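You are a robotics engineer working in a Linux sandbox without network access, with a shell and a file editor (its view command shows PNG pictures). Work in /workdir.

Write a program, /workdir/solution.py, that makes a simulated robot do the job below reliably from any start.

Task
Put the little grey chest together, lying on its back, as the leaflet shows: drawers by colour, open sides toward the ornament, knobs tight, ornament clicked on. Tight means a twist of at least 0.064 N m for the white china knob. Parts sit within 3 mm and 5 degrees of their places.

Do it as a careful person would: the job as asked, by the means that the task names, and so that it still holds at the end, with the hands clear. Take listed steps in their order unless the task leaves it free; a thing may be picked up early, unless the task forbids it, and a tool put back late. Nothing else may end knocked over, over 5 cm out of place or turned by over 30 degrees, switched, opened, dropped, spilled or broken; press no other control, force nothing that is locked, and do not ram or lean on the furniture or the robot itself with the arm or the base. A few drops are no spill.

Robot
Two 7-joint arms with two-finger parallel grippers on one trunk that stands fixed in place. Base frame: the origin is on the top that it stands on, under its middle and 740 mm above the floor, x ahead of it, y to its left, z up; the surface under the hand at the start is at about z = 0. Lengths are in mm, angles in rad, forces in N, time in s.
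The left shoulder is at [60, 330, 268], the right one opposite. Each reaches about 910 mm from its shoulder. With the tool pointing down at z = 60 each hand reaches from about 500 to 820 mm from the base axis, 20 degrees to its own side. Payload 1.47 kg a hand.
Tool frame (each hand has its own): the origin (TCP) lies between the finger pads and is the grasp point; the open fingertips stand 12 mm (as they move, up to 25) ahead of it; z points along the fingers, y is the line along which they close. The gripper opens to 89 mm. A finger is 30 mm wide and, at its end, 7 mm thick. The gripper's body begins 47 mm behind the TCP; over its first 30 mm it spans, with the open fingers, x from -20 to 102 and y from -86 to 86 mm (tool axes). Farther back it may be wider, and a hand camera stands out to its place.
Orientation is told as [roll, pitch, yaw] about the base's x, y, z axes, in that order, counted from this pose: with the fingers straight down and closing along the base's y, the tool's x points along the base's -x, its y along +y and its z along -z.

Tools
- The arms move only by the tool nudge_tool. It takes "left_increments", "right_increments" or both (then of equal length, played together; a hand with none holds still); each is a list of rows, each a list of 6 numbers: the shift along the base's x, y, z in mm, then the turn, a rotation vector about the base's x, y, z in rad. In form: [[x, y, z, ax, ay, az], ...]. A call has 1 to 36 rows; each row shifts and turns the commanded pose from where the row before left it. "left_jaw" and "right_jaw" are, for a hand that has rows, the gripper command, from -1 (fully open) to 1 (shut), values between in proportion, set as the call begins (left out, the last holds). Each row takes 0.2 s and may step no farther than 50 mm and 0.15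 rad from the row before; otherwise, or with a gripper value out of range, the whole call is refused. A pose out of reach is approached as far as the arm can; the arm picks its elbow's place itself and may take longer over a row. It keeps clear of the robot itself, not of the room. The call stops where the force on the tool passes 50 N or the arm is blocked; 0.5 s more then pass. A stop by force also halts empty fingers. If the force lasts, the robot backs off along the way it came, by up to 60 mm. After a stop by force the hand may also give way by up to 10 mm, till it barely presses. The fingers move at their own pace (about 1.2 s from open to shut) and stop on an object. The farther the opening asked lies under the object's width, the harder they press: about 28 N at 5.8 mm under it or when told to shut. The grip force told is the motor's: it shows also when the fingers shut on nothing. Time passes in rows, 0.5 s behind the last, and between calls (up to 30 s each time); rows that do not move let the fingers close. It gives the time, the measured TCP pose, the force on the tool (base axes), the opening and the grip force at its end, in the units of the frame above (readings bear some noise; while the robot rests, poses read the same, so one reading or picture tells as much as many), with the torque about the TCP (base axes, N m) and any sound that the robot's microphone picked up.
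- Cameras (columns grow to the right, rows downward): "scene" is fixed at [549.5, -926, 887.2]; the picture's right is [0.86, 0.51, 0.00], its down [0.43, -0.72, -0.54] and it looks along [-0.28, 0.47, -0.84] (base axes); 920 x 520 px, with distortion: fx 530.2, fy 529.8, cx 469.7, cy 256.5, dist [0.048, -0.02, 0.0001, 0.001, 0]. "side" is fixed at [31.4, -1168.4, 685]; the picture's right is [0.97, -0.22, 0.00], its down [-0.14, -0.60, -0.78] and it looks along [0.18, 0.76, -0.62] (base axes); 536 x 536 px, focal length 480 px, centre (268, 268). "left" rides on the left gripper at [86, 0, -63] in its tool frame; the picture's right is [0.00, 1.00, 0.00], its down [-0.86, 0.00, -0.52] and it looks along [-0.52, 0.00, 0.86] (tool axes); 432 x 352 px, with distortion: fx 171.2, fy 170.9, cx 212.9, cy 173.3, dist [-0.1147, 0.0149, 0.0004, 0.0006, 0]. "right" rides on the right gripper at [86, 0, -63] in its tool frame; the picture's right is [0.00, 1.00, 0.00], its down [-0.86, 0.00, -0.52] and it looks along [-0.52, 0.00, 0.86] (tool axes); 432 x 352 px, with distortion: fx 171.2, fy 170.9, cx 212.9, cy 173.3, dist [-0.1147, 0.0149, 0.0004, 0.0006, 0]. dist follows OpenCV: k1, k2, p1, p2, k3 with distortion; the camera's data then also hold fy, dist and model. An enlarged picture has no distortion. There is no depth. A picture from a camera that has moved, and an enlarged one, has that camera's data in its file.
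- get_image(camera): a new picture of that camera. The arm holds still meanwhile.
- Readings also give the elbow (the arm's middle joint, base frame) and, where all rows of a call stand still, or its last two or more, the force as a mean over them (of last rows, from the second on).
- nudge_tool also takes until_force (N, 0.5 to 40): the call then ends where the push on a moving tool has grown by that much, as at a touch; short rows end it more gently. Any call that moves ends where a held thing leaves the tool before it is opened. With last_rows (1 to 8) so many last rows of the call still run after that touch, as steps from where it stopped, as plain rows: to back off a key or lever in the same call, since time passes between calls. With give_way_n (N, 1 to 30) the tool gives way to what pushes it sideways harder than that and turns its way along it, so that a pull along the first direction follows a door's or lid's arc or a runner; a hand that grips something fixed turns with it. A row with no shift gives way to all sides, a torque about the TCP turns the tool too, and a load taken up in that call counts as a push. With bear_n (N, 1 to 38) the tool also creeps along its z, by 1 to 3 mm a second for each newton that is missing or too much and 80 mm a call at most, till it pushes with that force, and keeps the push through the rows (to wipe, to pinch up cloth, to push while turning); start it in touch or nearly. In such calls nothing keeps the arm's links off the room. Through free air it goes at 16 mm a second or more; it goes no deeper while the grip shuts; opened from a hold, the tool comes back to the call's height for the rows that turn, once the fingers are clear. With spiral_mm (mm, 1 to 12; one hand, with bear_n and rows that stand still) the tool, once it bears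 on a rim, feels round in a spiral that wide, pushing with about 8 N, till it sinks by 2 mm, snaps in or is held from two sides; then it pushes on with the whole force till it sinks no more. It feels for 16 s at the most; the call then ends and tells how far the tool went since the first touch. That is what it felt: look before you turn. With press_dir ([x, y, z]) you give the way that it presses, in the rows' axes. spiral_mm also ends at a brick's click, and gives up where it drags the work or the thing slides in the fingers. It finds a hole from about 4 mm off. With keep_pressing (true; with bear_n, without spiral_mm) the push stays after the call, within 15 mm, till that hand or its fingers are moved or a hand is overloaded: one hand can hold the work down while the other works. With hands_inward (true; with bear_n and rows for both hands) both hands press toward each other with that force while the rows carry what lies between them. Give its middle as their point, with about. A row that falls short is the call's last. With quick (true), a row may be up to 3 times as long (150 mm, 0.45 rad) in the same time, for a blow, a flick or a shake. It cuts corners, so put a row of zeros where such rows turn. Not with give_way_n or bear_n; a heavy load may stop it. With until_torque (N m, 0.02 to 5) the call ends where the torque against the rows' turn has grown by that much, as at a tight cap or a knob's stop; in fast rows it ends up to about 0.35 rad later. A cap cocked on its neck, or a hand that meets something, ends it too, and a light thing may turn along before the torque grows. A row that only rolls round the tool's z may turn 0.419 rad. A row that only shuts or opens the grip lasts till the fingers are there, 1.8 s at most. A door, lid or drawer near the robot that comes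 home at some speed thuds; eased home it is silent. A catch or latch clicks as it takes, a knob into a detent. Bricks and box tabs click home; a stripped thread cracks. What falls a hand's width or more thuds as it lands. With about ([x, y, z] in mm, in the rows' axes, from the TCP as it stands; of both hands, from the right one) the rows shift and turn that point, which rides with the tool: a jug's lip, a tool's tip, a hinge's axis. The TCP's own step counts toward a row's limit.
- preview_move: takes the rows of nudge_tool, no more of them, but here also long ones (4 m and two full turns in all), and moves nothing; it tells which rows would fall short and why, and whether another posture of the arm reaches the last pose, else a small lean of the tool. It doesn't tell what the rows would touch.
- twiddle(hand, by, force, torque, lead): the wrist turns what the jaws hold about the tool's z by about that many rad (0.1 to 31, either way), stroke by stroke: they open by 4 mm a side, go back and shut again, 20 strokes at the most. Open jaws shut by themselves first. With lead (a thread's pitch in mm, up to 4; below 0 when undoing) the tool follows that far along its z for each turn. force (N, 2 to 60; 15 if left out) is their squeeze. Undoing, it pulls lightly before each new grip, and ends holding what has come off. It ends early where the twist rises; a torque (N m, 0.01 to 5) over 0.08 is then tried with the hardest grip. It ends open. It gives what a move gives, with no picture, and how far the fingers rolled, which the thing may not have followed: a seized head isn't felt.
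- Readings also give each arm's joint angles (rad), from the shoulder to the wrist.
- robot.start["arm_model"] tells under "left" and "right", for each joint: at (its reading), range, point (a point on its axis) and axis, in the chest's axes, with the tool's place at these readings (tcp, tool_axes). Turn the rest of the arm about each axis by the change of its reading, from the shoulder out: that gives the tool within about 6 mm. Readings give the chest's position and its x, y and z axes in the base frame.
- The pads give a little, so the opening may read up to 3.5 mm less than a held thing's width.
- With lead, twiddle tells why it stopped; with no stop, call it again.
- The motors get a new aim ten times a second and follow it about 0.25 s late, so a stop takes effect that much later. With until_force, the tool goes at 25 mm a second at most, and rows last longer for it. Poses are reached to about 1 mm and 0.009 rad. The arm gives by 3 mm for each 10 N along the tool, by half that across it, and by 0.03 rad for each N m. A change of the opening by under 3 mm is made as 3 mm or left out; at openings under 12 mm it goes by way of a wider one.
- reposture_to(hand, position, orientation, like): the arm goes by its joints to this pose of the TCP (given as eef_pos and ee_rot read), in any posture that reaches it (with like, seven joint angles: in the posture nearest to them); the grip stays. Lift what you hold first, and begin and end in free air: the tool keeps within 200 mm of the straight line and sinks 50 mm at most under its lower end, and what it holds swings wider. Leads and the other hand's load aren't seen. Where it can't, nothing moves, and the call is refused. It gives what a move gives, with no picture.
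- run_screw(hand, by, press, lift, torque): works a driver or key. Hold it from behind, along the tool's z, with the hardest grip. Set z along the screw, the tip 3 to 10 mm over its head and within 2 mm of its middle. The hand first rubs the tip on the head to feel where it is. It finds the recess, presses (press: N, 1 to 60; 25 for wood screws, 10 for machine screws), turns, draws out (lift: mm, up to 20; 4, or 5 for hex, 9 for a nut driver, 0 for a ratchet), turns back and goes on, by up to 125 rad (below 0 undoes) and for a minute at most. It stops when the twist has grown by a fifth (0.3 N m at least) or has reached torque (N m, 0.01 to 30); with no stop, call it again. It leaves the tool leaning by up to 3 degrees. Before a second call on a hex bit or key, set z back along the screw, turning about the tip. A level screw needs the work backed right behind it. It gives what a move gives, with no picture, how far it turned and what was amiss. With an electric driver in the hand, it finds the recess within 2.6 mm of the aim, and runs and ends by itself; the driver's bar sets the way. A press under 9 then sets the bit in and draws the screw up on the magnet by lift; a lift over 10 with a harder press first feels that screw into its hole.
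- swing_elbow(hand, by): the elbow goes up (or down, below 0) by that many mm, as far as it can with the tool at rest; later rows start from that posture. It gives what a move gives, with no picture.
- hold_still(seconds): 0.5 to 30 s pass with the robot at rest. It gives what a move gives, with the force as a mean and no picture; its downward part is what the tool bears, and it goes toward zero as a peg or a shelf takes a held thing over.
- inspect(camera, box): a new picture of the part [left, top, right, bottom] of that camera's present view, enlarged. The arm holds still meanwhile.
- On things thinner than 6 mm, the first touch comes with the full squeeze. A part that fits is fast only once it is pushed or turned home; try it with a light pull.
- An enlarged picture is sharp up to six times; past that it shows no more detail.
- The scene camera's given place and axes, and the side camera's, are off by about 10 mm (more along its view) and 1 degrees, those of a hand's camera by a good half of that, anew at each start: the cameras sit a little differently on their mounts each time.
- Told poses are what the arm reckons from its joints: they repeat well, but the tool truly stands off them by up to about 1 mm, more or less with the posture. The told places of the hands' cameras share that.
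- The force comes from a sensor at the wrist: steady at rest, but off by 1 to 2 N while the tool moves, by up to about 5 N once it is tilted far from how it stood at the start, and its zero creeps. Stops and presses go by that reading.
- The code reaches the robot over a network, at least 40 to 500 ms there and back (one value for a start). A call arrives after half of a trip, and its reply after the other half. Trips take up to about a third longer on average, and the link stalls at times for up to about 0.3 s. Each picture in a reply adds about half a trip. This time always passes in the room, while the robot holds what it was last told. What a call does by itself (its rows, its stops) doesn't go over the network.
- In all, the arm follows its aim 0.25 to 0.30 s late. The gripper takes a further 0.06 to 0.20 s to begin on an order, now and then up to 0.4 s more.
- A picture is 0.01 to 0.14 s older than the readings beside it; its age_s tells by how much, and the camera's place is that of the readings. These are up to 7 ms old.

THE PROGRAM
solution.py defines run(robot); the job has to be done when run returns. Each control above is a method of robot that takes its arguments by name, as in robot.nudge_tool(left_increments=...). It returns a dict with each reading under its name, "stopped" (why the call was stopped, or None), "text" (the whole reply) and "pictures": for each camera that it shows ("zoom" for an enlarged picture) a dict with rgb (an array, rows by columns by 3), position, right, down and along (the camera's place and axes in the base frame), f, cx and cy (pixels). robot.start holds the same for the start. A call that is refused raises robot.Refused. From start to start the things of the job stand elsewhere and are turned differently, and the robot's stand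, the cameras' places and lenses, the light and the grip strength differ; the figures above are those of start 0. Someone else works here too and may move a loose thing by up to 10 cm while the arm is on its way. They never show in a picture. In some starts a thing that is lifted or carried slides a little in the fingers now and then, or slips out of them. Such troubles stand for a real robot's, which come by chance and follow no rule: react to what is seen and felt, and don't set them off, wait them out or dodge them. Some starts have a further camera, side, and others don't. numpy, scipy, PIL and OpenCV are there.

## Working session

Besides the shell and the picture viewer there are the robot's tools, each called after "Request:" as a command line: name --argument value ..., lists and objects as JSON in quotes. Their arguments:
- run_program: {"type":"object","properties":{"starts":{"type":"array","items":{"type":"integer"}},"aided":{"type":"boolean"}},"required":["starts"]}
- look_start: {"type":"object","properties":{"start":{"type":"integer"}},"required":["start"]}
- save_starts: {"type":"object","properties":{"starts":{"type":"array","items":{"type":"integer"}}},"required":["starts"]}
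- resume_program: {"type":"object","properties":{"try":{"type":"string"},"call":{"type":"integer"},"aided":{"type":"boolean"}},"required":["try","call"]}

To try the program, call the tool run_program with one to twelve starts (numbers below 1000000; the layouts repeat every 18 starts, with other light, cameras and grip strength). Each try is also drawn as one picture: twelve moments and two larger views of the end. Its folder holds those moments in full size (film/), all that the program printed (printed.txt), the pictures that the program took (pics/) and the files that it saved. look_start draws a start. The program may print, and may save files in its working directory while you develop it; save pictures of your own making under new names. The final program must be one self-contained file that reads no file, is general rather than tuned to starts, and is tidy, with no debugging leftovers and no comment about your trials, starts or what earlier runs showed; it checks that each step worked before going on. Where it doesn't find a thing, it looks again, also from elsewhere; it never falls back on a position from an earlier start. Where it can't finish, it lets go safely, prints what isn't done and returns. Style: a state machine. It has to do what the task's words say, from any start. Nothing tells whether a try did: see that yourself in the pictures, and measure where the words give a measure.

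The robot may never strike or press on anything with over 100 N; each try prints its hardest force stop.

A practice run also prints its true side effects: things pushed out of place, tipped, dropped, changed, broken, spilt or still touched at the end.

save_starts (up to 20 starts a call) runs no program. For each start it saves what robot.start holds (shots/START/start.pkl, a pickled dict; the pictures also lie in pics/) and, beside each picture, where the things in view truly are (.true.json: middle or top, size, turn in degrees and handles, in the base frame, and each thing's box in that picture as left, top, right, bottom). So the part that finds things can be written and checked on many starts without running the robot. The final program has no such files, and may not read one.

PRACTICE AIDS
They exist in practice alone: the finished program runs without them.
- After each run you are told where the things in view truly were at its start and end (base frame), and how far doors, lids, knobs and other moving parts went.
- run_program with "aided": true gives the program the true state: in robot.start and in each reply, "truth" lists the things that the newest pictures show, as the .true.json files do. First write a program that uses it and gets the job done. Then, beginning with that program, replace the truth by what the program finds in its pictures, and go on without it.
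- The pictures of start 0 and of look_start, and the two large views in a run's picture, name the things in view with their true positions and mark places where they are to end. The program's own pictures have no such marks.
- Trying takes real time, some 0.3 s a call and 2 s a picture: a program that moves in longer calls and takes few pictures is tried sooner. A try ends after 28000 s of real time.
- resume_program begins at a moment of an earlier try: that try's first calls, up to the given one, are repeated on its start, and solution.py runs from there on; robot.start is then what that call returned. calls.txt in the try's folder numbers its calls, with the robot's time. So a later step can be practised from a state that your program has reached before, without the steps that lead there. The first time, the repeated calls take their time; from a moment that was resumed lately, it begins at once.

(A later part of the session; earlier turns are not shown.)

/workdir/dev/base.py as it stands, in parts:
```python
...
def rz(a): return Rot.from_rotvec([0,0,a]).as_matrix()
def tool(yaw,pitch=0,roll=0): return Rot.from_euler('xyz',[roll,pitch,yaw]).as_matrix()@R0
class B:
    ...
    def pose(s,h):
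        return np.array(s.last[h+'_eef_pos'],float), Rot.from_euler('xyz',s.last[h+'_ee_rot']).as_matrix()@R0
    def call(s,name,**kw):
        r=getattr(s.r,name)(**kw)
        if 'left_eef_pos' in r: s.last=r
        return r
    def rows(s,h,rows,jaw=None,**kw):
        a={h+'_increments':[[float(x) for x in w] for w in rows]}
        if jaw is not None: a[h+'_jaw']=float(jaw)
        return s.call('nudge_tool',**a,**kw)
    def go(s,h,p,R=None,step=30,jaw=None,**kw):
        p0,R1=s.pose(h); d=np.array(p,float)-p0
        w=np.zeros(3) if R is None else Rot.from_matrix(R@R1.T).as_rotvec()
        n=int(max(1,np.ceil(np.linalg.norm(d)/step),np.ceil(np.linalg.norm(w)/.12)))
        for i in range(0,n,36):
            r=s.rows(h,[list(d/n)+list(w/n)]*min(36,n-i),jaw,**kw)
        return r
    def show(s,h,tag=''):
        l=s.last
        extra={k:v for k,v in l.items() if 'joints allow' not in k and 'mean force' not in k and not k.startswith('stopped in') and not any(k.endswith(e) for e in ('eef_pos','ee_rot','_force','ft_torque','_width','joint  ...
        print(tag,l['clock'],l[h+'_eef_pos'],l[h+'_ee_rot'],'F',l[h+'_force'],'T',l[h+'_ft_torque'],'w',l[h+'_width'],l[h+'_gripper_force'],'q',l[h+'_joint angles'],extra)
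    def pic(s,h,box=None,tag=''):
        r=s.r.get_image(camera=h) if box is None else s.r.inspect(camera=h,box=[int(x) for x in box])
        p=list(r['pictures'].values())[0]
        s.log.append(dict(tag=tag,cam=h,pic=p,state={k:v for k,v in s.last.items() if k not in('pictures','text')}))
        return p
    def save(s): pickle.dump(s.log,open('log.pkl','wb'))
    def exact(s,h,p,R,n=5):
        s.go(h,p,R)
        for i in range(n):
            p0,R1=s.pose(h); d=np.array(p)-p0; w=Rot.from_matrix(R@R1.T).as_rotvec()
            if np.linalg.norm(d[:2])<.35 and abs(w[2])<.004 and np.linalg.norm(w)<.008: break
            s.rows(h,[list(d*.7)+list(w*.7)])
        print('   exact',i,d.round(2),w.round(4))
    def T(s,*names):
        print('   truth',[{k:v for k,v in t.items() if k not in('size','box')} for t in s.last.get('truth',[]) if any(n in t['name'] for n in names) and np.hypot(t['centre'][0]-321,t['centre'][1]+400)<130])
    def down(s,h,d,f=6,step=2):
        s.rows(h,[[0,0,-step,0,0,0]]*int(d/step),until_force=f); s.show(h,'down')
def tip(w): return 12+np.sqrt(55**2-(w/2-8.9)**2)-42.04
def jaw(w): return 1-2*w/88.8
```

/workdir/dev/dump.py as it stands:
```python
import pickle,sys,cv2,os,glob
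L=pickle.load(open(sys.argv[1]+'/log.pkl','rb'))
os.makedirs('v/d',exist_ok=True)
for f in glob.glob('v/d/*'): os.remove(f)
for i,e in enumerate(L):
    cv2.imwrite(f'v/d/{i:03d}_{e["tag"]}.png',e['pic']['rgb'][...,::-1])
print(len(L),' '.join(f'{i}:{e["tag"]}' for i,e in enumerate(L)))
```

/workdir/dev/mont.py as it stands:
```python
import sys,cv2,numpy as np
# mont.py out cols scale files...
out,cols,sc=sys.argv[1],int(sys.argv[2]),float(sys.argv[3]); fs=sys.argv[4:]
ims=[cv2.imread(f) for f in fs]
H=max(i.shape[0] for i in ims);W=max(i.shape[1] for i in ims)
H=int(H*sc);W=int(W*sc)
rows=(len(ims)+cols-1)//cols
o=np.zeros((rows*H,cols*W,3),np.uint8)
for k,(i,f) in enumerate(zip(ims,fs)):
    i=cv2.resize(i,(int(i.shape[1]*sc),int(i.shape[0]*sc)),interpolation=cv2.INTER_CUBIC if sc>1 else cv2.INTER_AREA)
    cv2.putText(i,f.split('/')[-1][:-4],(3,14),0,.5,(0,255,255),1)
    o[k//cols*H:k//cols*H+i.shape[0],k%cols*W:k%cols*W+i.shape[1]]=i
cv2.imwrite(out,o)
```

View /workdir/v/a.png

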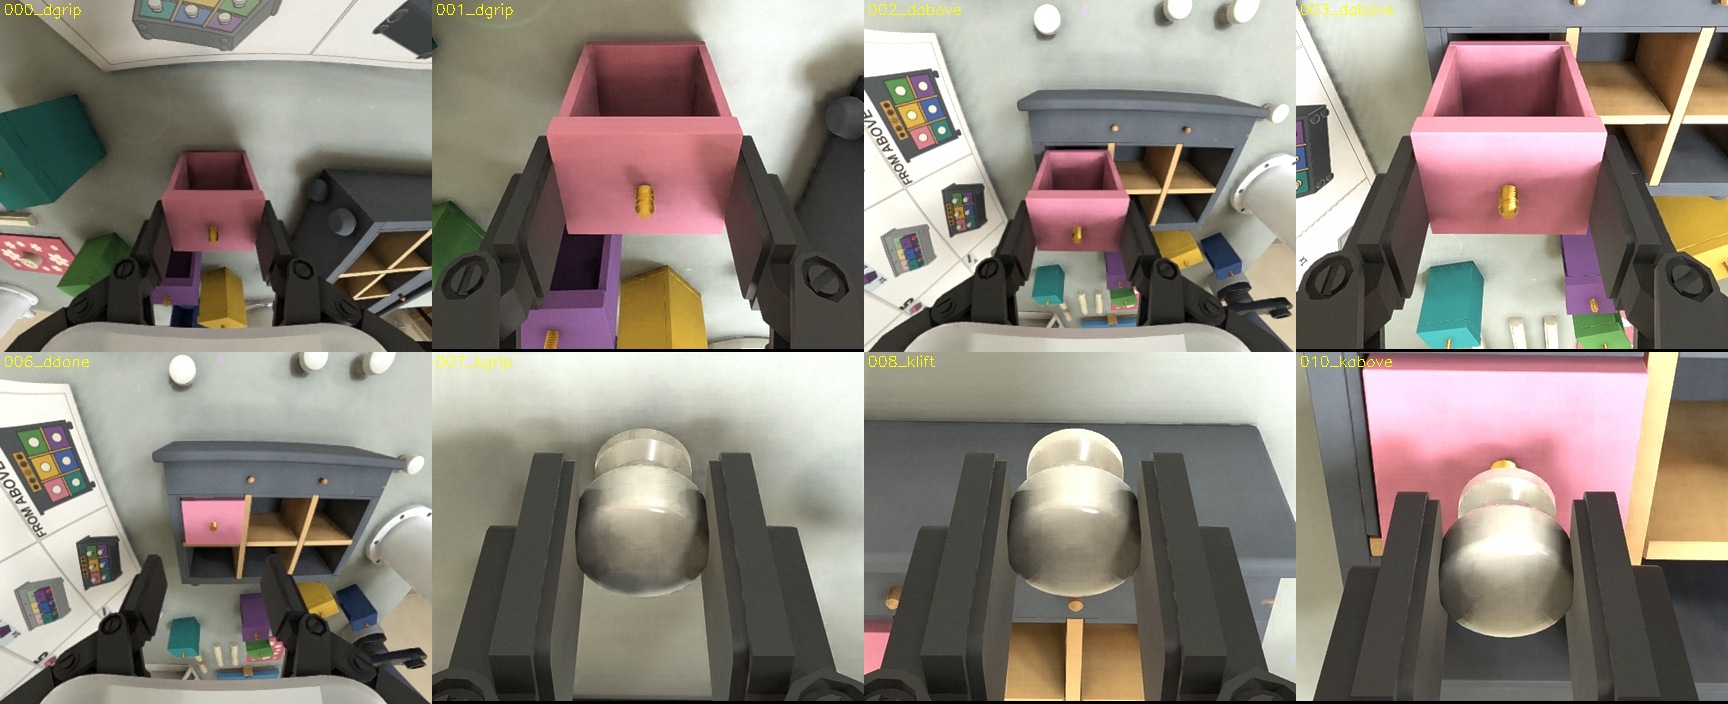

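View /workdir/v/b.png

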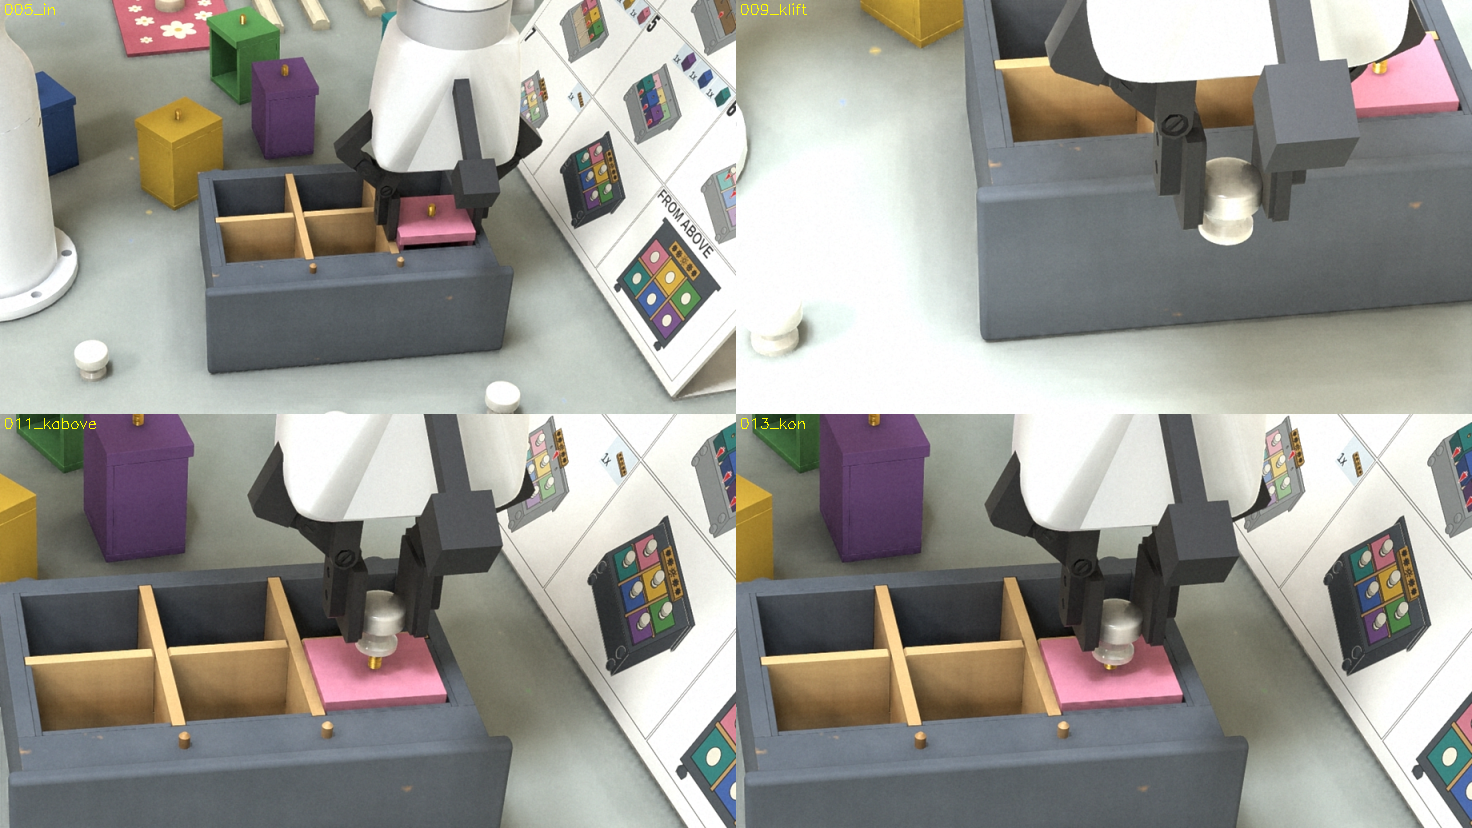

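```bash
cd /workdir; tail -2 runs/008_start6/calls.txt; cat dev/base.py > solution.py; cat >> solution.py <<'E'
def run(robot):
    b=B(robot); h='right'
    b.rows(h,[[0]*6]*6,bear_n=5); b.show(h,'bear'); b.T('knob')
    b.rows(h,[[0,0,0,0,0,-.3]]*8,bear_n=5); b.show(h,'turn'); b.T('knob')
    b.rows(h,[[0,0,0,0,0,.3]]*8,jaw=jaw(36)); b.show(h,'back'); b.T('knob')
    for i in range(3):
        r=b.call('twiddle',hand=h,by=25,lead=1.0,torque=.075); b.show(h,'tw'); b.T('knob','pink')
        print([l for l in r['text'].split('\n') if not l.startswith(('left','right_','chest'))])
    b.pic('scene',[450,180,600,290],'kon')
    b.save()
E
```

```text
118 188.5 s inspect
119 189.8 s nudge_tool
```

Request:
resume_program --try "008_start6" --call 119 --aided true

```text
start 6: the program ran to its end; ended at 212 s after 7 calls; force stops 1, the hardest at 56 N; side effects: none; picture: runs/009_start6/film.png
truly, at the start (base frame, mm): little grey chest middle [321.0, -406.0, 39.0], turned 175.0 degrees; long divider middle [468.0, -663.0, 41.0], turned -85.0 degrees; short divider middle [388.0, -671.0, 41.0], turned -85.0 degrees; short divider middle [428.0, -667.0, 41.0], turned -85.0 degrees; small pink drawer middle [432.0, -235.0, 40.0], turned -92.0 degrees; small yellow drawer middle [222.0, -240.0, 40.0], turned 31.0 degrees; small green drawer middle [310.0, -83.0, 40.0], turned 109.0 degrees; small teal drawer middle [478.0, -108.0, 40.0], turned 10.0 degrees; small blue drawer middle [107.0, -173.0, 40.0], turned -64.0 degrees; small purple drawer middle [327.0, -185.0, 40.0], turned -89.0 degrees; white china knob middle [121.0, -463.0, 13.0], turned -85.0 degrees; white china knob middle [168.0, -641.0, 13.0], turned 35.0 degrees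; white china knob middle [210.0, -567.0, 13.0], turned 166.0 degrees; white china knob middle [397.0, -566.0, 13.0], turned 109.0 degrees; white china knob middle [276.0, -570.0, 13.0], turned 78.0 degrees; white china knob middle [350.0, -758.0, 13.0], turned -36.0 degrees
truly, at the end (base frame, mm): little grey chest middle [222.0, -546.0, 64.0], turned 176.0 degrees; long divider middle [222.0, -539.0, 63.0], turned -4.0 degrees; short divider middle [254.0, -541.0, 63.0], turned -94.0 degrees; short divider middle [190.0, -536.0, 63.0], turned -94.0 degrees; small pink drawer middle [449.0, -165.0, 28.0], turned 35.0 degrees; small yellow drawer middle [222.0, -240.0, 40.0], turned 31.0 degrees; small green drawer middle [310.0, -83.0, 40.0], turned 109.0 degrees; small teal drawer middle [479.0, -94.0, 40.0], turned -9.0 degrees; small blue drawer middle [107.0, -173.0, 40.0], turned -64.0 degrees; small purple drawer middle [327.0, -185.0, 40.0], turned -89.0 degrees; white china knob middle [121.0, -463.0, 13.0], turned -85.0 degrees; white china knob middle [168.0, -641.0, 13.0], turned 35.0 degrees; white china knob middle [211.0, -568.0, 13.0], turned 165.0 degrees; white china knob middle [397.0, -566.0, 13.0], turned 109.0 degrees; white china knob middle [278.0, -571.0, 13.0], turned 78.0 degrees; white china knob middle [350.0, -758.0, 13.0], turned -36.0 degrees
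bear 197.7 [388.5, -438.9, 133.9] [-0.001, 0.011, 1.499] F [0.0, 0.0, 0.3] T [-0.02, 0.01, 0.01] w 0.0 22.3 q [-0.787, -0.312, 0.476, 2.62, 0.185, 0.806, 1.183] {'stops so far': '1, the hardest at 56 N'}
   truth []
turn 200.4 [388.9, -438.7, 118.7] [-0.006, 0.01, -0.906] F [-0.1, -0.1, 0.4] T [0.0, 0.01, 0.01] w 0.0 22.2 q [-1.614, -0.749, 1.262, 2.564, 0.84, 1.056, 3.081] {'stops so far': '1, the hardest at 56 N'}
   truth []
back 202.9 [388.9, -438.6, 119.9] [-0.002, 0.009, 1.505] F [-0.1, 0.5, 0.3] T [-0.07, -0.02, 0.0] w 36.0 0.0 q [-1.25, -0.407, 0.949, 2.621, 0.447, 0.813, 0.981] {'stops so far': '1, the hardest at 56 N'}
   truth []
tw 206.0 [388.8, -438.6, 120.0] [-0.002, 0.009, 1.499] F [-0.1, 0.2, 0.1] T [-0.04, 0.0, 0.01] w 0.0 22.7 q [-1.251, -0.407, 0.951, 2.621, 0.447, 0.813, 0.983] {'stopped': 'the jaws are shut, and hold nothing', 'stops so far': '1, the hardest at 56 N', 'fingers rolled': 0.0, 'strokes': 0}
   truth []
['clock: 206.0', 'stops so far: 1, the hardest at 56 N', 'fingers rolled: 0.0', 'strokes: 0', 'stopped: the jaws are shut, and hold nothing']
tw 208.4 [388.8, -438.6, 120.0] [-0.002, 0.009, 1.499] F [-0.3, 0.1, 0.1] T [-0.03, -0.03, 0.01] w 0.0 23.1 q [-1.251, -0.407, 0.951, 2.621, 0.447, 0.813, 0.983] {'stopped': 'the jaws are shut, and hold nothing', 'stops so far': '1, the hardest at 56 N', 'fingers rolled': 0.0, 'strokes': 0}
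   truth []
['clock: 208.4', 'stops so far: 1, the hardest at 56 N', 'fingers rolled: 0.0', 'strokes: 0', 'stopped: the jaws are shut, and hold nothing']
tw 210.9 [388.8, -438.6, 120.0] [-0.002, 0.009, 1.499] F [-0.2, 0.2, 0.1] T [-0.03, -0.01, 0.01] w 0.0 22.7 q [-1.251, -0.407, 0.951, 2.621, 0.447, 0.813, 0.983] {'stopped': 'the jaws are shut, and hold nothing', 'stops so far': '1, the hardest at 56 N', 'fingers rolled': 0.0, 'strokes': 0}
   truth []
['clock: 210.9', 'stops so far: 1, the hardest at 56 N', 'fingers rolled: 0.0', 'strokes: 0', 'stopped: the jaws are shut, and hold nothing']
```

View /workdir/runs/009_start6/film.png

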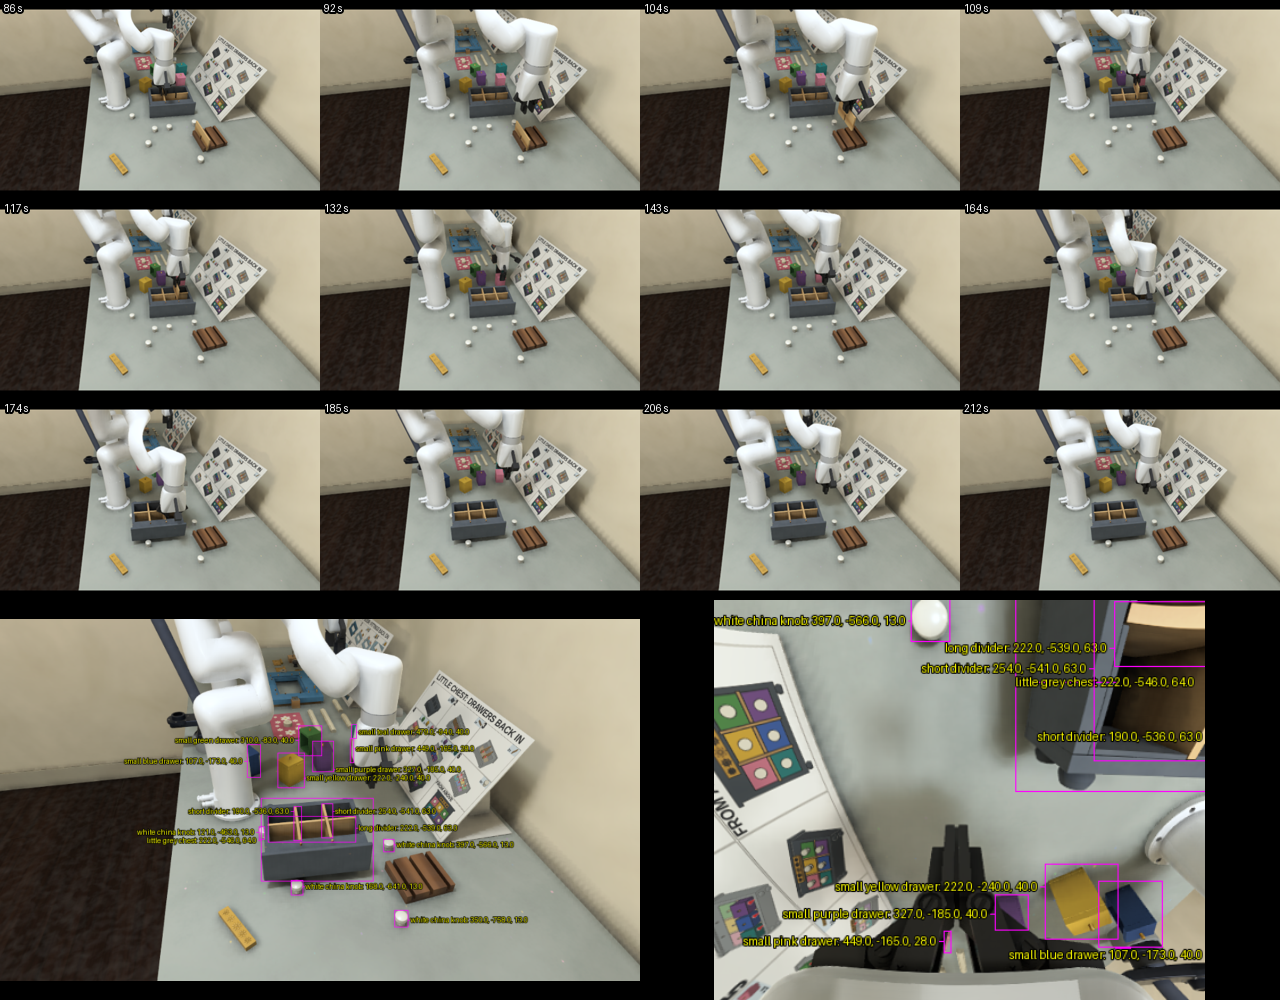

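```bash
cd /workdir; tail -12 runs/009_start6/calls.txt; ls runs/009_start6/film
```

```text
115 188.1 s inspect
116 193.3 s nudge_tool
117 193.7 s inspect
118 194.3 s inspect
119 195.6 s nudge_tool
120 197.7 s nudge_tool
121 200.4 s nudge_tool
122 202.9 s nudge_tool
123 206.0 s twiddle
124 208.4 s twiddle
125 210.9 s twiddle
126 211.3 s inspect
00_86s.png
01_92s.png
02_104s.png
03_109s.png
04_117s.png
05_132s.png
06_143s.png
07_164s.png
08_174s.png
09_185s.png
10_206s.png
11_212s.png
```

```bash
cd /workdir; python3 - <<'E'
import cv2,numpy as np
ims=[cv2.imread(f'runs/009_start6/film/{n}.png') for n in ('05_132s','06_143s','07_164s','08_174s')]
print(ims[0].shape); s=ims[0].shape[1]/920
cv2.imwrite('v/a.png',np.hstack([cv2.resize(i[int(60*s):int(380*s),int(360*s):int(640*s)],(420,480),interpolation=cv2.INTER_CUBIC) for i in ims]))
E
paste <(sed -n '56,119p' runs/008_start6/calls.txt) <(sed -n '56,119p' runs/009_start6/calls.txt) | awk '{d=$6-$2; if (d-p>0.25 || p-d>0.25) print; p=d}'
```

```text
(400, 640, 3)
86 139.5 s nudge_tool	86 139.1 s nudge_tool
94 157.2 s nudge_tool	94 157.9 s nudge_tool
96 159.1 s nudge_tool	96 164.5 s nudge_tool
99 164.1 s nudge_tool	99 168.7 s nudge_tool
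100 166.8 s nudge_tool	100 170.4 s nudge_tool
116 187.5 s nudge_tool	116 193.3 s nudge_tool
```

View /workdir/v/a.png

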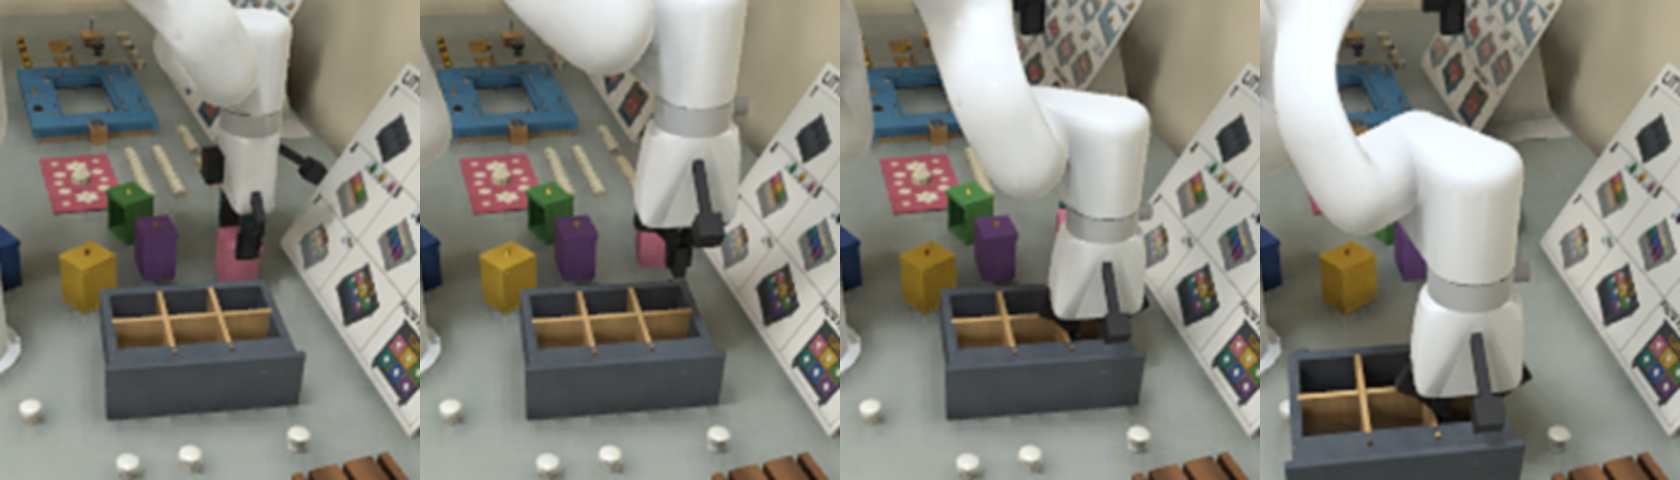

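```bash
cd /workdir
cat dev/base.py > solution.py; cat >> solution.py <<'E'
def run(robot):
    b=B(robot); h='right'
    def txt(r): print([l for l in r['text'].split('\n') if not l.startswith(('left','right_','chest','right joints'))])
    b.T=lambda *n: print('   truth',[(t['centre'],t['yaw'],t['tilt'],t['foot_top_z']) for t in b.last.get('truth',[]) if any(k in t['name'] for k in n) and t['centre'][2]>30])
    c=np.array([320.76,-399.11,0]); cy=3.0512; Rc=rz(cy)
    b.go(h,[330,-640,260],tool(1.66))
    t=np.array([431.1,-235.0,0])
    for x,y in ((276,-570),):
        R=tool(1.5)
        b.go(h,[x,y,160],R,jaw=jaw(45)); b.exact(h,[x,y,25-13+tip(24)],R)
        b.rows(h,[[0]*6],jaw=1); b.show(h,'grip')
        b.go(h,[x,y,160],step=15); b.show(h,'lift')
        b.go(h,t+[0,0,160],R); b.exact(h,t+[0,0,79+4+12+tip(24)],R); b.pic(h,[160,160,270,250],'kabove')
        b.down(h,20,4,1); b.T('knob'); b.pic(h,[160,160,270,250],'kon')
        b.rows(h,[[0]*6]*6,bear_n=5); b.show(h,'bear'); b.T('knob')
        b.rows(h,[[0,0,0,0,0,-.2]]*6,bear_n=5); b.show(h,'turn'); b.T('knob','pink')
        b.rows(h,[[0]*6],jaw=jaw(36)); b.rows(h,[[0,0,0,0,0,.3]]*6); b.show(h,'back'); b.T('knob')
        for i in range(3):
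            r=b.call('twiddle',hand=h,by=12,lead=1.0,torque=.075); b.show(h,'tw'); b.T('knob','pink'); txt(r)
    b.pic(h,[160,160,270,250],'kon')
    b.save()
E
```

```text
(no output)
```

Request:
run_program --starts '[6]' --aided true

```text
start 6: the program ran to its end; ended at 175 s after 21 calls; force stops 0; side effects: none; picture: runs/010_start6/film.png
truly, at the start (base frame, mm): little grey chest middle [321.0, -406.0, 39.0], turned 175.0 degrees; long divider middle [468.0, -663.0, 41.0], turned -85.0 degrees; short divider middle [388.0, -671.0, 41.0], turned -85.0 degrees; short divider middle [428.0, -667.0, 41.0], turned -85.0 degrees; small pink drawer middle [432.0, -235.0, 40.0], turned -92.0 degrees; small yellow drawer middle [222.0, -240.0, 40.0], turned 31.0 degrees; small green drawer middle [310.0, -83.0, 40.0], turned 109.0 degrees; small teal drawer middle [478.0, -108.0, 40.0], turned 10.0 degrees; small blue drawer middle [107.0, -173.0, 40.0], turned -64.0 degrees; small purple drawer middle [327.0, -185.0, 40.0], turned -89.0 degrees; white china knob middle [121.0, -463.0, 13.0], turned -85.0 degrees; white china knob middle [168.0, -641.0, 13.0], turned 35.0 degrees; white china knob middle [210.0, -567.0, 13.0], turned 166.0 degrees; white china knob middle [397.0, -566.0, 13.0], turned 109.0 degrees; white china knob middle [276.0, -570.0, 13.0], turned 78.0 degrees; white china knob middle [350.0, -758.0, 13.0], turned -36.0 degrees
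truly, at the end (base frame, mm): little grey chest middle [321.0, -406.0, 39.0], turned 175.0 degrees; long divider middle [468.0, -663.0, 41.0], turned -85.0 degrees; short divider middle [388.0, -671.0, 41.0], turned -85.0 degrees; short divider middle [428.0, -667.0, 41.0], turned -85.0 degrees; small pink drawer middle [429.0, -236.0, 40.0], turned -149.0 degrees; small yellow drawer middle [222.0, -240.0, 40.0], turned 31.0 degrees; small green drawer middle [310.0, -83.0, 40.0], turned 109.0 degrees; small teal drawer middle [478.0, -108.0, 40.0], turned 10.0 degrees; small blue drawer middle [107.0, -173.0, 40.0], turned -64.0 degrees; small purple drawer middle [327.0, -185.0, 40.0], turned -89.0 degrees; white china knob middle [121.0, -463.0, 13.0], turned -85.0 degrees; white china knob middle [168.0, -641.0, 13.0], turned 35.0 degrees; white china knob middle [210.0, -567.0, 13.0], turned 166.0 degrees; white china knob middle [397.0, -566.0, 13.0], turned 109.0 degrees; white china knob middle [429.0, -236.0, 88.0], turned 114.0 degrees; white china knob middle [350.0, -758.0, 13.0], turned -36.0 degrees
T [0.0, 0.0, 0.01] w 23.6 27.2 q [-1.077, -0.061, 0.246, 2.773, 0.044, 0.431, 0.777] {}
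lift 15.4 [275.5, -570.0, 159.7] [0.0, -0.003, 1.496] F [0.0, 0.0, -0.2] T [0.01, -0.01, 0.0] w 23.6 27.7 q [-1.07, -0.426, 0.225, 2.651, 0.12, 0.913, 0.707] {}
   exact 0 [ 0.2  -0.2  -0.23] [ 0.0001  0.002  -0.004 ]
down 23.8 [431.1, -234.7, 113.5] [0.0, -0.002, 1.503] F [0.0, 0.1, 1.0] T [0.03, 0.05, 0.0] w 23.6 27.8 q [-0.84, -0.223, 1.096, 2.513, 0.293, 0.754, 1.667] {'stopped': "stopped in row 10 (right hand): the force on the tool changed by as much as was asked; the commanded pose now lies on the row's line, as far along as the tool got"}
   truth [([431.0, -235.0, 89.0], 78.0, 1, [76.0, 102.0])]
bear 26.5 [431.7, -234.9, 113.2] [0.002, 0.0, 1.505] F [-0.7, -0.1, 4.9] T [0.04, 0.18, 0.01] w 23.6 27.8 q [-0.845, -0.216, 1.1, 2.508, 0.284, 0.756, 1.672] {}
   truth [([431.0, -235.0, 89.0], 78.0, 1, [76.0, 101.0])]
turn 28.7 [431.5, -234.7, 113.1] [-0.006, 0.0, 0.296] F [-0.2, 0.6, 5.6] T [0.21, 0.03, 0.01] w 23.6 28.0 q [-1.04, -0.356, 1.295, 2.498, 0.478, 0.803, 2.737] {}
   truth [([431.0, -236.0, 40.0], -95.0, 1, [0.0, 80.0]), ([431.0, -235.0, 89.0], 9.0, 1, [76.0, 101.0])]
back 32.8 [430.9, -234.7, 111.2] [-0.004, 0.0, 2.101] F [0.0, 0.1, 0.0] T [-0.02, 0.0, 0.01] w 35.6 0.1 q [-0.696, -0.171, 0.953, 2.52, 0.211, 0.73, 1.131] {}
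   truth [([431.0, -236.0, 89.0], 8.0, 0, [76.0, 101.0])]
tw 83.0 [430.2, -235.0, 111.0] [-0.003, -0.004, 2.663] F [-0.1, 0.1, 0.3] T [-0.03, -0.01, 0.0] w 35.6 0.1 q [-0.497, -0.138, 0.75, 2.524, 0.15, 0.724, 0.614] {'fingers rolled': 12.008, 'strokes': 6}
   truth [([429.0, -235.0, 40.0], 61.0, 0, [0.0, 79.0]), ([429.0, -235.0, 88.0], 41.0, 0, [76.0, 101.0])]
['clock: 83.0', 'fingers rolled: 12.008', 'strokes: 6']
tw 124.8 [429.6, -235.4, 110.4] [0.009, -0.003, 0.243] F [0.0, 0.1, 0.0] T [-0.03, 0.01, 0.0] w 35.2 0.0 q [-0.394, -0.129, 0.644, 2.531, 0.131, 0.717, 3.046] {'fingers rolled': 12.008, 'strokes': 5}
   truth [([429.0, -235.0, 40.0], 161.0, 0, [0.0, 79.0]), ([429.0, -235.0, 88.0], 82.0, 0, [76.0, 101.0])]
['clock: 124.8', 'fingers rolled: 12.008', 'strokes: 5']
tw 173.8 [428.1, -235.4, 109.3] [0.005, -0.009, 0.806] F [-0.2, 0.0, 0.1] T [-0.01, -0.01, -0.01] w 35.2 0.0 q [-0.134, -0.115, 0.384, 2.538, 0.082, 0.707, 2.52] {'fingers rolled': 12.008, 'strokes': 5}
   truth [([429.0, -236.0, 40.0], -149.0, 0, [0.0, 79.0]), ([429.0, -236.0, 88.0], 114.0, 0, [75.0, 100.0])]
['clock: 173.8', 'fingers rolled: 12.008', 'strokes: 5']
```

```bash
cd /workdir; cat dev/base.py > solution.py; cat >> solution.py <<'E'
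def run(robot):
    b=B(robot); h='right'
    def txt(r): print([l for l in r['text'].split('\n') if not l.startswith(('left','right_','chest','right joints'))])
    b.T=lambda *n: print('   truth',[(t['centre'],t['yaw'],t['tilt'],t['foot_top_z']) for t in b.last.get('truth',[]) if any(k in t['name'] for k in n) and t['centre'][2]>30])
    def held():
        if b.last[h+'_width']<3: txt(b.last); b.save(); raise SystemExit
    c=np.array([320.76,-399.11,0]); cy=3.0512; Rc=rz(cy)
    b.go(h,[330,-640,260],tool(1.66))
    for (x,y),cx,yaw in (((467.25,-663.07),0,cy),((427.39,-666.8),-32,cy-np.pi/2)):
        R=tool(-1.478+np.pi)
        b.go(h,[x,y,170],R,jaw=jaw(22))
        b.exact(h,[x,y,74-14+tip(6)],R)
        b.rows(h,[[0]*6],jaw=1)
        b.go(h,[x,y,170],step=15)
        t=c+Rc@[cx,0,0]; R=tool(yaw)
        b.go(h,t+[0,0,170],R); b.exact(h,t+[0,0,72+4+52+tip(6)],R); held()
        b.down(h,12,4,1); b.down(h,64,6)
        b.rows(h,[[0]*6],jaw=jaw(16))
        b.go(h,b.pose(h)[0]+[0,0,90])
    R=tool(-1.6106+np.pi*1.5); x,y=431.1,-235.0
    b.go(h,[x,y,180],R,jaw=jaw(72)); b.exact(h,[x,y,70-12+tip(57)],R)
    b.rows(h,[[0]*6],jaw=1)
    b.go(h,[x,y,175],step=15)
    t=c+Rc@[-64,28,0]; R=tool(cy+np.pi*1.5-2*np.pi)
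    b.go(h,t+[0,0,175],R); b.exact(h,t+[0,0,71+4+58+tip(57)],R); held()
    b.down(h,12,4,1); b.down(h,64,6)
    b.rows(h,[[0]*6],jaw=jaw(66)); b.go(h,b.pose(h)[0]+[0,0,60]); b.T('pink','chest')
    x,y=276,-570; R=tool(1.5); t=t+Rc@[0,.4,0]
    b.go(h,[x,y,160],R,jaw=jaw(45)); b.exact(h,[x,y,25-13+tip(24)],R)
    b.rows(h,[[0]*6],jaw=1)
    b.go(h,[x,y,140],step=15)
    b.go(h,t+[0,0,140],R); b.exact(h,t+[0,0,84+4+12+tip(24)],R); held(); b.pic(h,[160,160,270,250],'kabove')
    b.down(h,20,4,1); b.T('knob'); b.pic(h,[160,160,270,250],'kon')
    r=b.rows(h,[[0]*6]*3,bear_n=6,spiral_mm=2); b.show(h,'spiral'); b.T('knob','chest'); txt(r)
    b.rows(h,[[0,0,0,0,0,-.2]]*6,bear_n=4); b.show(h,'turn'); b.T('knob','pink')
    for i in range(4):
        r=b.call('twiddle',hand=h,by=12,lead=1.0,torque=.075); b.show(h,'tw'); b.T('knob','pink','chest'); txt(r)
        if r['stopped']: break
    b.pic(h,[160,160,270,250],'kon')
    b.go(h,b.pose(h)[0]+[0,0,50]);b.go(h,[330,-500,170],tool(1.5))
    x,y=42.9,-705.6; R=tool(-1.081+np.pi-2*np.pi*0)
    b.go(h,[300,-650,170],tool(1.0));R=tool(-1.081)
    b.go(h,[x,y,100],R,jaw=jaw(45)); b.exact(h,[x,y,11-7+tip(22)],R)
    b.rows(h,[[0]*6],jaw=1); b.show(h,'ogrip'); b.pic(h,[120,90,310,300],'ogrip')
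    b.go(h,[x,y,150],step=15); b.go(h,[300,-650,150],tool(1.0)); b.pic('side',None,'o')
    t=c+Rc@[0,70,0]; R=tool(cy)
    b.go(h,t+[0,0,150],R); b.exact(h,t+[0,0,79+4+4+tip(22)],R); held(); b.pic(h,[120,90,310,300],'oabove')
    b.down(h,20,4,1); b.pic('scene',[430,200,580,310],'oon')
    r=b.rows(h,[[0,0,-.5,0,0,0]]*16,until_force=15); b.show(h,'push'); txt(r); b.pic('scene',[430,200,580,310],'oon')
    b.rows(h,[[0]*6],jaw=jaw(34)); b.go(h,b.pose(h)[0]+[0,0,15]); b.rows(h,[[0]*6],jaw=jaw(4))
    r=b.rows(h,[[0,0,-1,0,0,0]]*25,until_force=4); b.show(h,'push'); txt(r)
    for i in range(3):
        r=b.rows(h,[[0,0,-.5,0,0,0]]*20,until_force=10); b.show(h,'push'); txt(r)
    b.pic('scene',[430,200,580,310],'oon')
    b.go(h,b.pose(h)[0]+[0,0,60],jaw=-1); b.pic(h,None,'end')
    b.save()
E
```

```text
(no output)
```

Request:
run_program --starts '[6]' --aided true

```text
start 6: the program ran to its end; ended at 378 s after 108 calls; force stops 0; side effects: none; picture: runs/011_start6/film.png
truly, at the start (base frame, mm): little grey chest middle [321.0, -406.0, 39.0], turned 175.0 degrees; long divider middle [468.0, -663.0, 41.0], turned -85.0 degrees; short divider middle [388.0, -671.0, 41.0], turned -85.0 degrees; short divider middle [428.0, -667.0, 41.0], turned -85.0 degrees; small pink drawer middle [432.0, -235.0, 40.0], turned -92.0 degrees; small yellow drawer middle [222.0, -240.0, 40.0], turned 31.0 degrees; small green drawer middle [310.0, -83.0, 40.0], turned 109.0 degrees; small teal drawer middle [478.0, -108.0, 40.0], turned 10.0 degrees; small blue drawer middle [107.0, -173.0, 40.0], turned -64.0 degrees; small purple drawer middle [327.0, -185.0, 40.0], turned -89.0 degrees; white china knob middle [121.0, -463.0, 13.0],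 turned -85.0 degrees; white china knob middle [168.0, -641.0, 13.0], turned 35.0 degrees; white china knob middle [210.0, -567.0, 13.0], turned 166.0 degrees; white china knob middle [397.0, -566.0, 13.0], turned 109.0 degrees; white china knob middle [276.0, -570.0, 13.0], turned 78.0 degrees; white china knob middle [350.0, -758.0, 13.0], turned -36.0 degrees
truly, at the end (base frame, mm): little grey chest middle [320.0, -407.0, 39.0], turned 174.0 degrees; long divider middle [321.0, -400.0, 38.0], turned -6.0 degrees; short divider middle [388.0, -670.0, 41.0], turned -85.0 degrees; short divider middle [352.0, -403.0, 38.0], turned -96.0 degrees; small pink drawer middle [382.0, -434.0, 45.0], turned 176.0 degrees; small yellow drawer middle [222.0, -240.0, 40.0], turned 31.0 degrees; small green drawer middle [310.0, -83.0, 40.0], turned 109.0 degrees; small teal drawer middle [478.0, -108.0, 40.0], turned 10.0 degrees; small blue drawer middle [107.0, -173.0, 40.0], turned -64.0 degrees; small purple drawer middle [327.0, -185.0, 40.0], turned -89.0 degrees; white china knob middle [121.0, -463.0, 13.0], turned -85.0 degrees; white china knob middle [168.0, -641.0, 13.0], turned 35.0 degrees; white china knob middle [210.0, -567.0, 13.0], turned 166.0 degrees; white china knob middle [397.0, -566.0, 13.0], turned 109.0 degrees; white china knob middle [382.0, -434.0, 88.0], turned 82.0 degrees; white china knob middle [350.0, -758.0, 13.0], turned -36.0 degrees
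8.4 q [-0.632, -0.424, 0.141, 2.834, 0.089, 0.724, -0.471] {'stopped': "stopped in row 14 (right hand): the force on the tool changed by as much as was asked; the commanded pose now lies on the row's line, as far along as the tool got"}
['clock: 356.9', "stopped in row 14 (right hand): the force on the tool changed by as much as was asked; the commanded pose now lies on the row's line, as far along as the tool got"]
push 365.6 [315.0, -469.3, 109.6] [0.0, -0.002, 3.046] F [-0.1, -0.2, 0.1] T [0.03, -0.02, 0.0] w 0.0 0.1 q [-0.627, -0.431, 0.14, 2.826, 0.086, 0.747, -0.466] {'stopped': "stopped in row 14 (right hand): the force on the tool changed by as much as was asked; the commanded pose now lies on the row's line, as far along as the tool got"}
['clock: 365.6', "stopped in row 14 (right hand): the force on the tool changed by as much as was asked; the commanded pose now lies on the row's line, as far along as the tool got"]
push 368.5 [314.7, -469.5, 109.5] [0.0, 0.0, 3.046] F [-0.4, -0.3, 0.9] T [0.04, -0.05, 0.0] w 0.0 22.2 q [-0.627, -0.433, 0.138, 2.827, 0.084, 0.745, -0.466] {'stopped': "stopped in row 10 (right hand): the force on the tool changed by as much as was asked; the commanded pose now lies on the row's line, as far along as the tool got"}
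['clock: 368.5', "stopped in row 10 (right hand): the force on the tool changed by as much as was asked; the commanded pose now lies on the row's line, as far along as the tool got"]
push 371.6 [314.6, -469.6, 109.4] [0.0, 0.0, 3.046] F [-0.4, -0.1, 1.4] T [0.03, -0.03, 0.0] w 0.0 22.3 q [-0.625, -0.433, 0.136, 2.827, 0.084, 0.745, -0.466] {'stopped': "stopped in row 11 (right hand): the force on the tool changed by as much as was asked; the commanded pose now lies on the row's line, as far along as the tool got"}
['clock: 371.6', "stopped in row 11 (right hand): the force on the tool changed by as much as was asked; the commanded pose now lies on the row's line, as far along as the tool got"]
push 374.7 [314.8, -469.7, 109.5] [0.0, 0.0, 3.046] F [-0.7, 0.0, 1.2] T [0.04, -0.05, 0.0] w 0.0 22.1 q [-0.625, -0.431, 0.134, 2.827, 0.082, 0.745, -0.466] {'stopped': "stopped in row 11 (right hand): the force on the tool changed by as much as was asked; the commanded pose now lies on the row's line, as far along as the tool got"}
['clock: 374.7', "stopped in row 11 (right hand): the force on the tool changed by as much as was asked; the commanded pose now lies on the row's line, as far along as the tool got"]
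```

```bash
cd /workdir; sed "s/ q \[[^]]*\]//; s/the force on the tool changed by as much.*got//g" runs/011_start6/printed.txt | cut -c1-260 | sed -n '14,42p'; python3 dev/dump.py runs/011_start6; python3 dev/mont.py v/a.png 3 .62 v/d/00[0-35-9]*
```

```text
   exact 4 [ 0.5  -0.1   0.07] [-0.005   0.0004 -0.001 ]
   exact 4 [-0.36  0.13  0.07] [ 0.0025  0.0068 -0.001 ]
down 133.9 [381.7, -433.0, 118.0] [0.002, 0.0, 1.492] F [-0.1, 0.3, 0.9] T [-0.07, 0.04, 0.0] w 23.6 27.8 {'stopped': "stopped in row 10 (right hand): "}
   truth [([382.0, -433.0, 94.0], 77.0, 0, [81.0, 106.0])]
spiral 152.0 [381.0, -433.9, 117.8] [-0.01, -0.005, 1.475] F [2.5, 2.0, 4.4] T [-0.02, -0.1, 0.02] w 23.6 28.2 {'the right tool went since the first touch': [-1.1, -0.8, 0.1]}
   truth [([321.0, -406.0, 39.0], 175.0, 0, [0.0, 78.0]), ([381.0, -433.0, 94.0], 76.0, 1, [81.0, 106.0])]
['clock: 152.0', 'the right tool went since the first touch: [-1.1, -0.8, 0.1]']
turn 154.2 [380.6, -433.7, 117.6] [0.0, -0.011, 0.3] F [2.1, 2.4, 3.1] T [0.04, 0.03, 0.02] w 23.6 27.5 {}
   truth [([381.0, -433.0, 45.0], 175.0, 0, [5.0, 84.0]), ([381.0, -434.0, 94.0], 9.0, 0, [81.0, 106.0])]
tw 203.8 [381.2, -434.2, 116.0] [-0.002, -0.002, 0.86] F [-0.1, -0.1, 0.3] T [0.01, 0.01, 0.01] w 35.6 0.1 {'fingers rolled': 12.008, 'strokes': 5}
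   truth [([320.0, -407.0, 39.0], 175.0, 0, [0.0, 78.0]), ([381.0, -434.0, 45.0], 175.0, 0, [5.0, 84.0]), ([381.0, -434.0, 92.0], 40.0, 0, [79.0, 104.0])]
['clock: 203.8', 'fingers rolled: 12.008', 'strokes: 5']
tw 254.0 [381.4, -434.2, 114.4] [0.014, 0.005, 1.417] F [-0.1, -0.2, 0.1] T [0.02, 0.0, -0.01] w 35.6 0.1 {'fingers rolled': 12.008, 'strokes': 6}
   truth [([320.0, -407.0, 39.0], 175.0, 0, [0.0, 78.0]), ([381.0, -435.0, 45.0], 174.0, 0, [5.0, 84.0]), ([381.0, -435.0, 90.0], 73.0, 0, [77.0, 102.0])]
['clock: 254.0', 'fingers rolled: 12.008', 'strokes: 6']
tw 305.8 [382.7, -434.6, 114.3] [0.012, 0.002, 1.972] F [0.1, 0.0, 0.2] T [-0.01, 0.02, 0.0] w 35.6 0.1 {'fingers rolled': 12.008, 'strokes': 6}
   truth [([320.0, -407.0, 39.0], 174.0, 0, [0.0, 78.0]), ([382.0, -434.0, 45.0], 173.0, 0, [5.0, 84.0]), ([382.0, -434.0, 88.0], 105.0, 0, [75.0, 100.0])]
['clock: 305.8', 'fingers rolled: 12.008', 'strokes: 6']
tw 318.8 [382.4, -434.6, 114.1] [0.01, 0.002, 1.581] F [-0.1, -0.1, 0.2] T [0.0, -0.02, 0.0] w 35.6 0.0 {'stopped': 'the twist at the wrist rose to the torque asked for', 'fingers rolled': 0.192, 'strokes': 2}
   truth [([320.0, -407.0, 39.0], 174.0, 0, [0.0, 78.0]), ([382.0, -434.0, 45.0], 176.0, 0, [5.0, 84.0]), ([382.0, -434.0, 88.0], 82.0, 0, [75.0, 100.0])]
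['clock: 318.8', 'fingers rolled: 0.192', 'strokes: 2', 'stopped: the twist at the wrist rose to the torque asked for']
   exact 2 [ 0.   -0.3  -0.28] [0.0013 0.0018 0.001 ]
ogrip 334.8 [43.2, -706.4, 29.1] [-0.002, 0.001, -1.079] F [-0.1, 0.0, -0.1] T [0.01, -0.02, 0.0] w 22.0 27.6 {}
   exact 0 [ 0.14  0.08 -0.08] [ 0.0016 -0.0042  0.0002]
down 352.6 [314.7, -469.7, 106.0] [0.005, 0.002, 3.049] F [-0.1, -0.9, 0.3] T [0.01, 0.01, -0.02] w 22.0 27.2 {'stopped': "stopped in row 9 (right hand): "}
push 356.9 [314.8, -469.8, 105.8] [0.0, 0.003, 3.046] F [-0.6, -0.7, 0.6] T [0.0, -0.04, -0.03] w 22.0 28.4 {'stopped': "stopped in row 14 (right hand): "}
['clock: 356.9', "stopped in row 14 (right hand): "]
push 365.6 [315.0, -469.3, 109.6] [0.0, -0.002, 3.046] F [-0.1, -0.2, 0.1] T [0.03, -0.02, 0.0] w 0.0 0.1 {'stopped': "stopped in row 14 (right hand): "}
['clock: 365.6', "stopped in row 14 (right hand): "]
10 0:kabove 1:kon 2:kon 3:ogrip 4:o 5:oabove 6:oon 7:oon 8:oon 9:end
```

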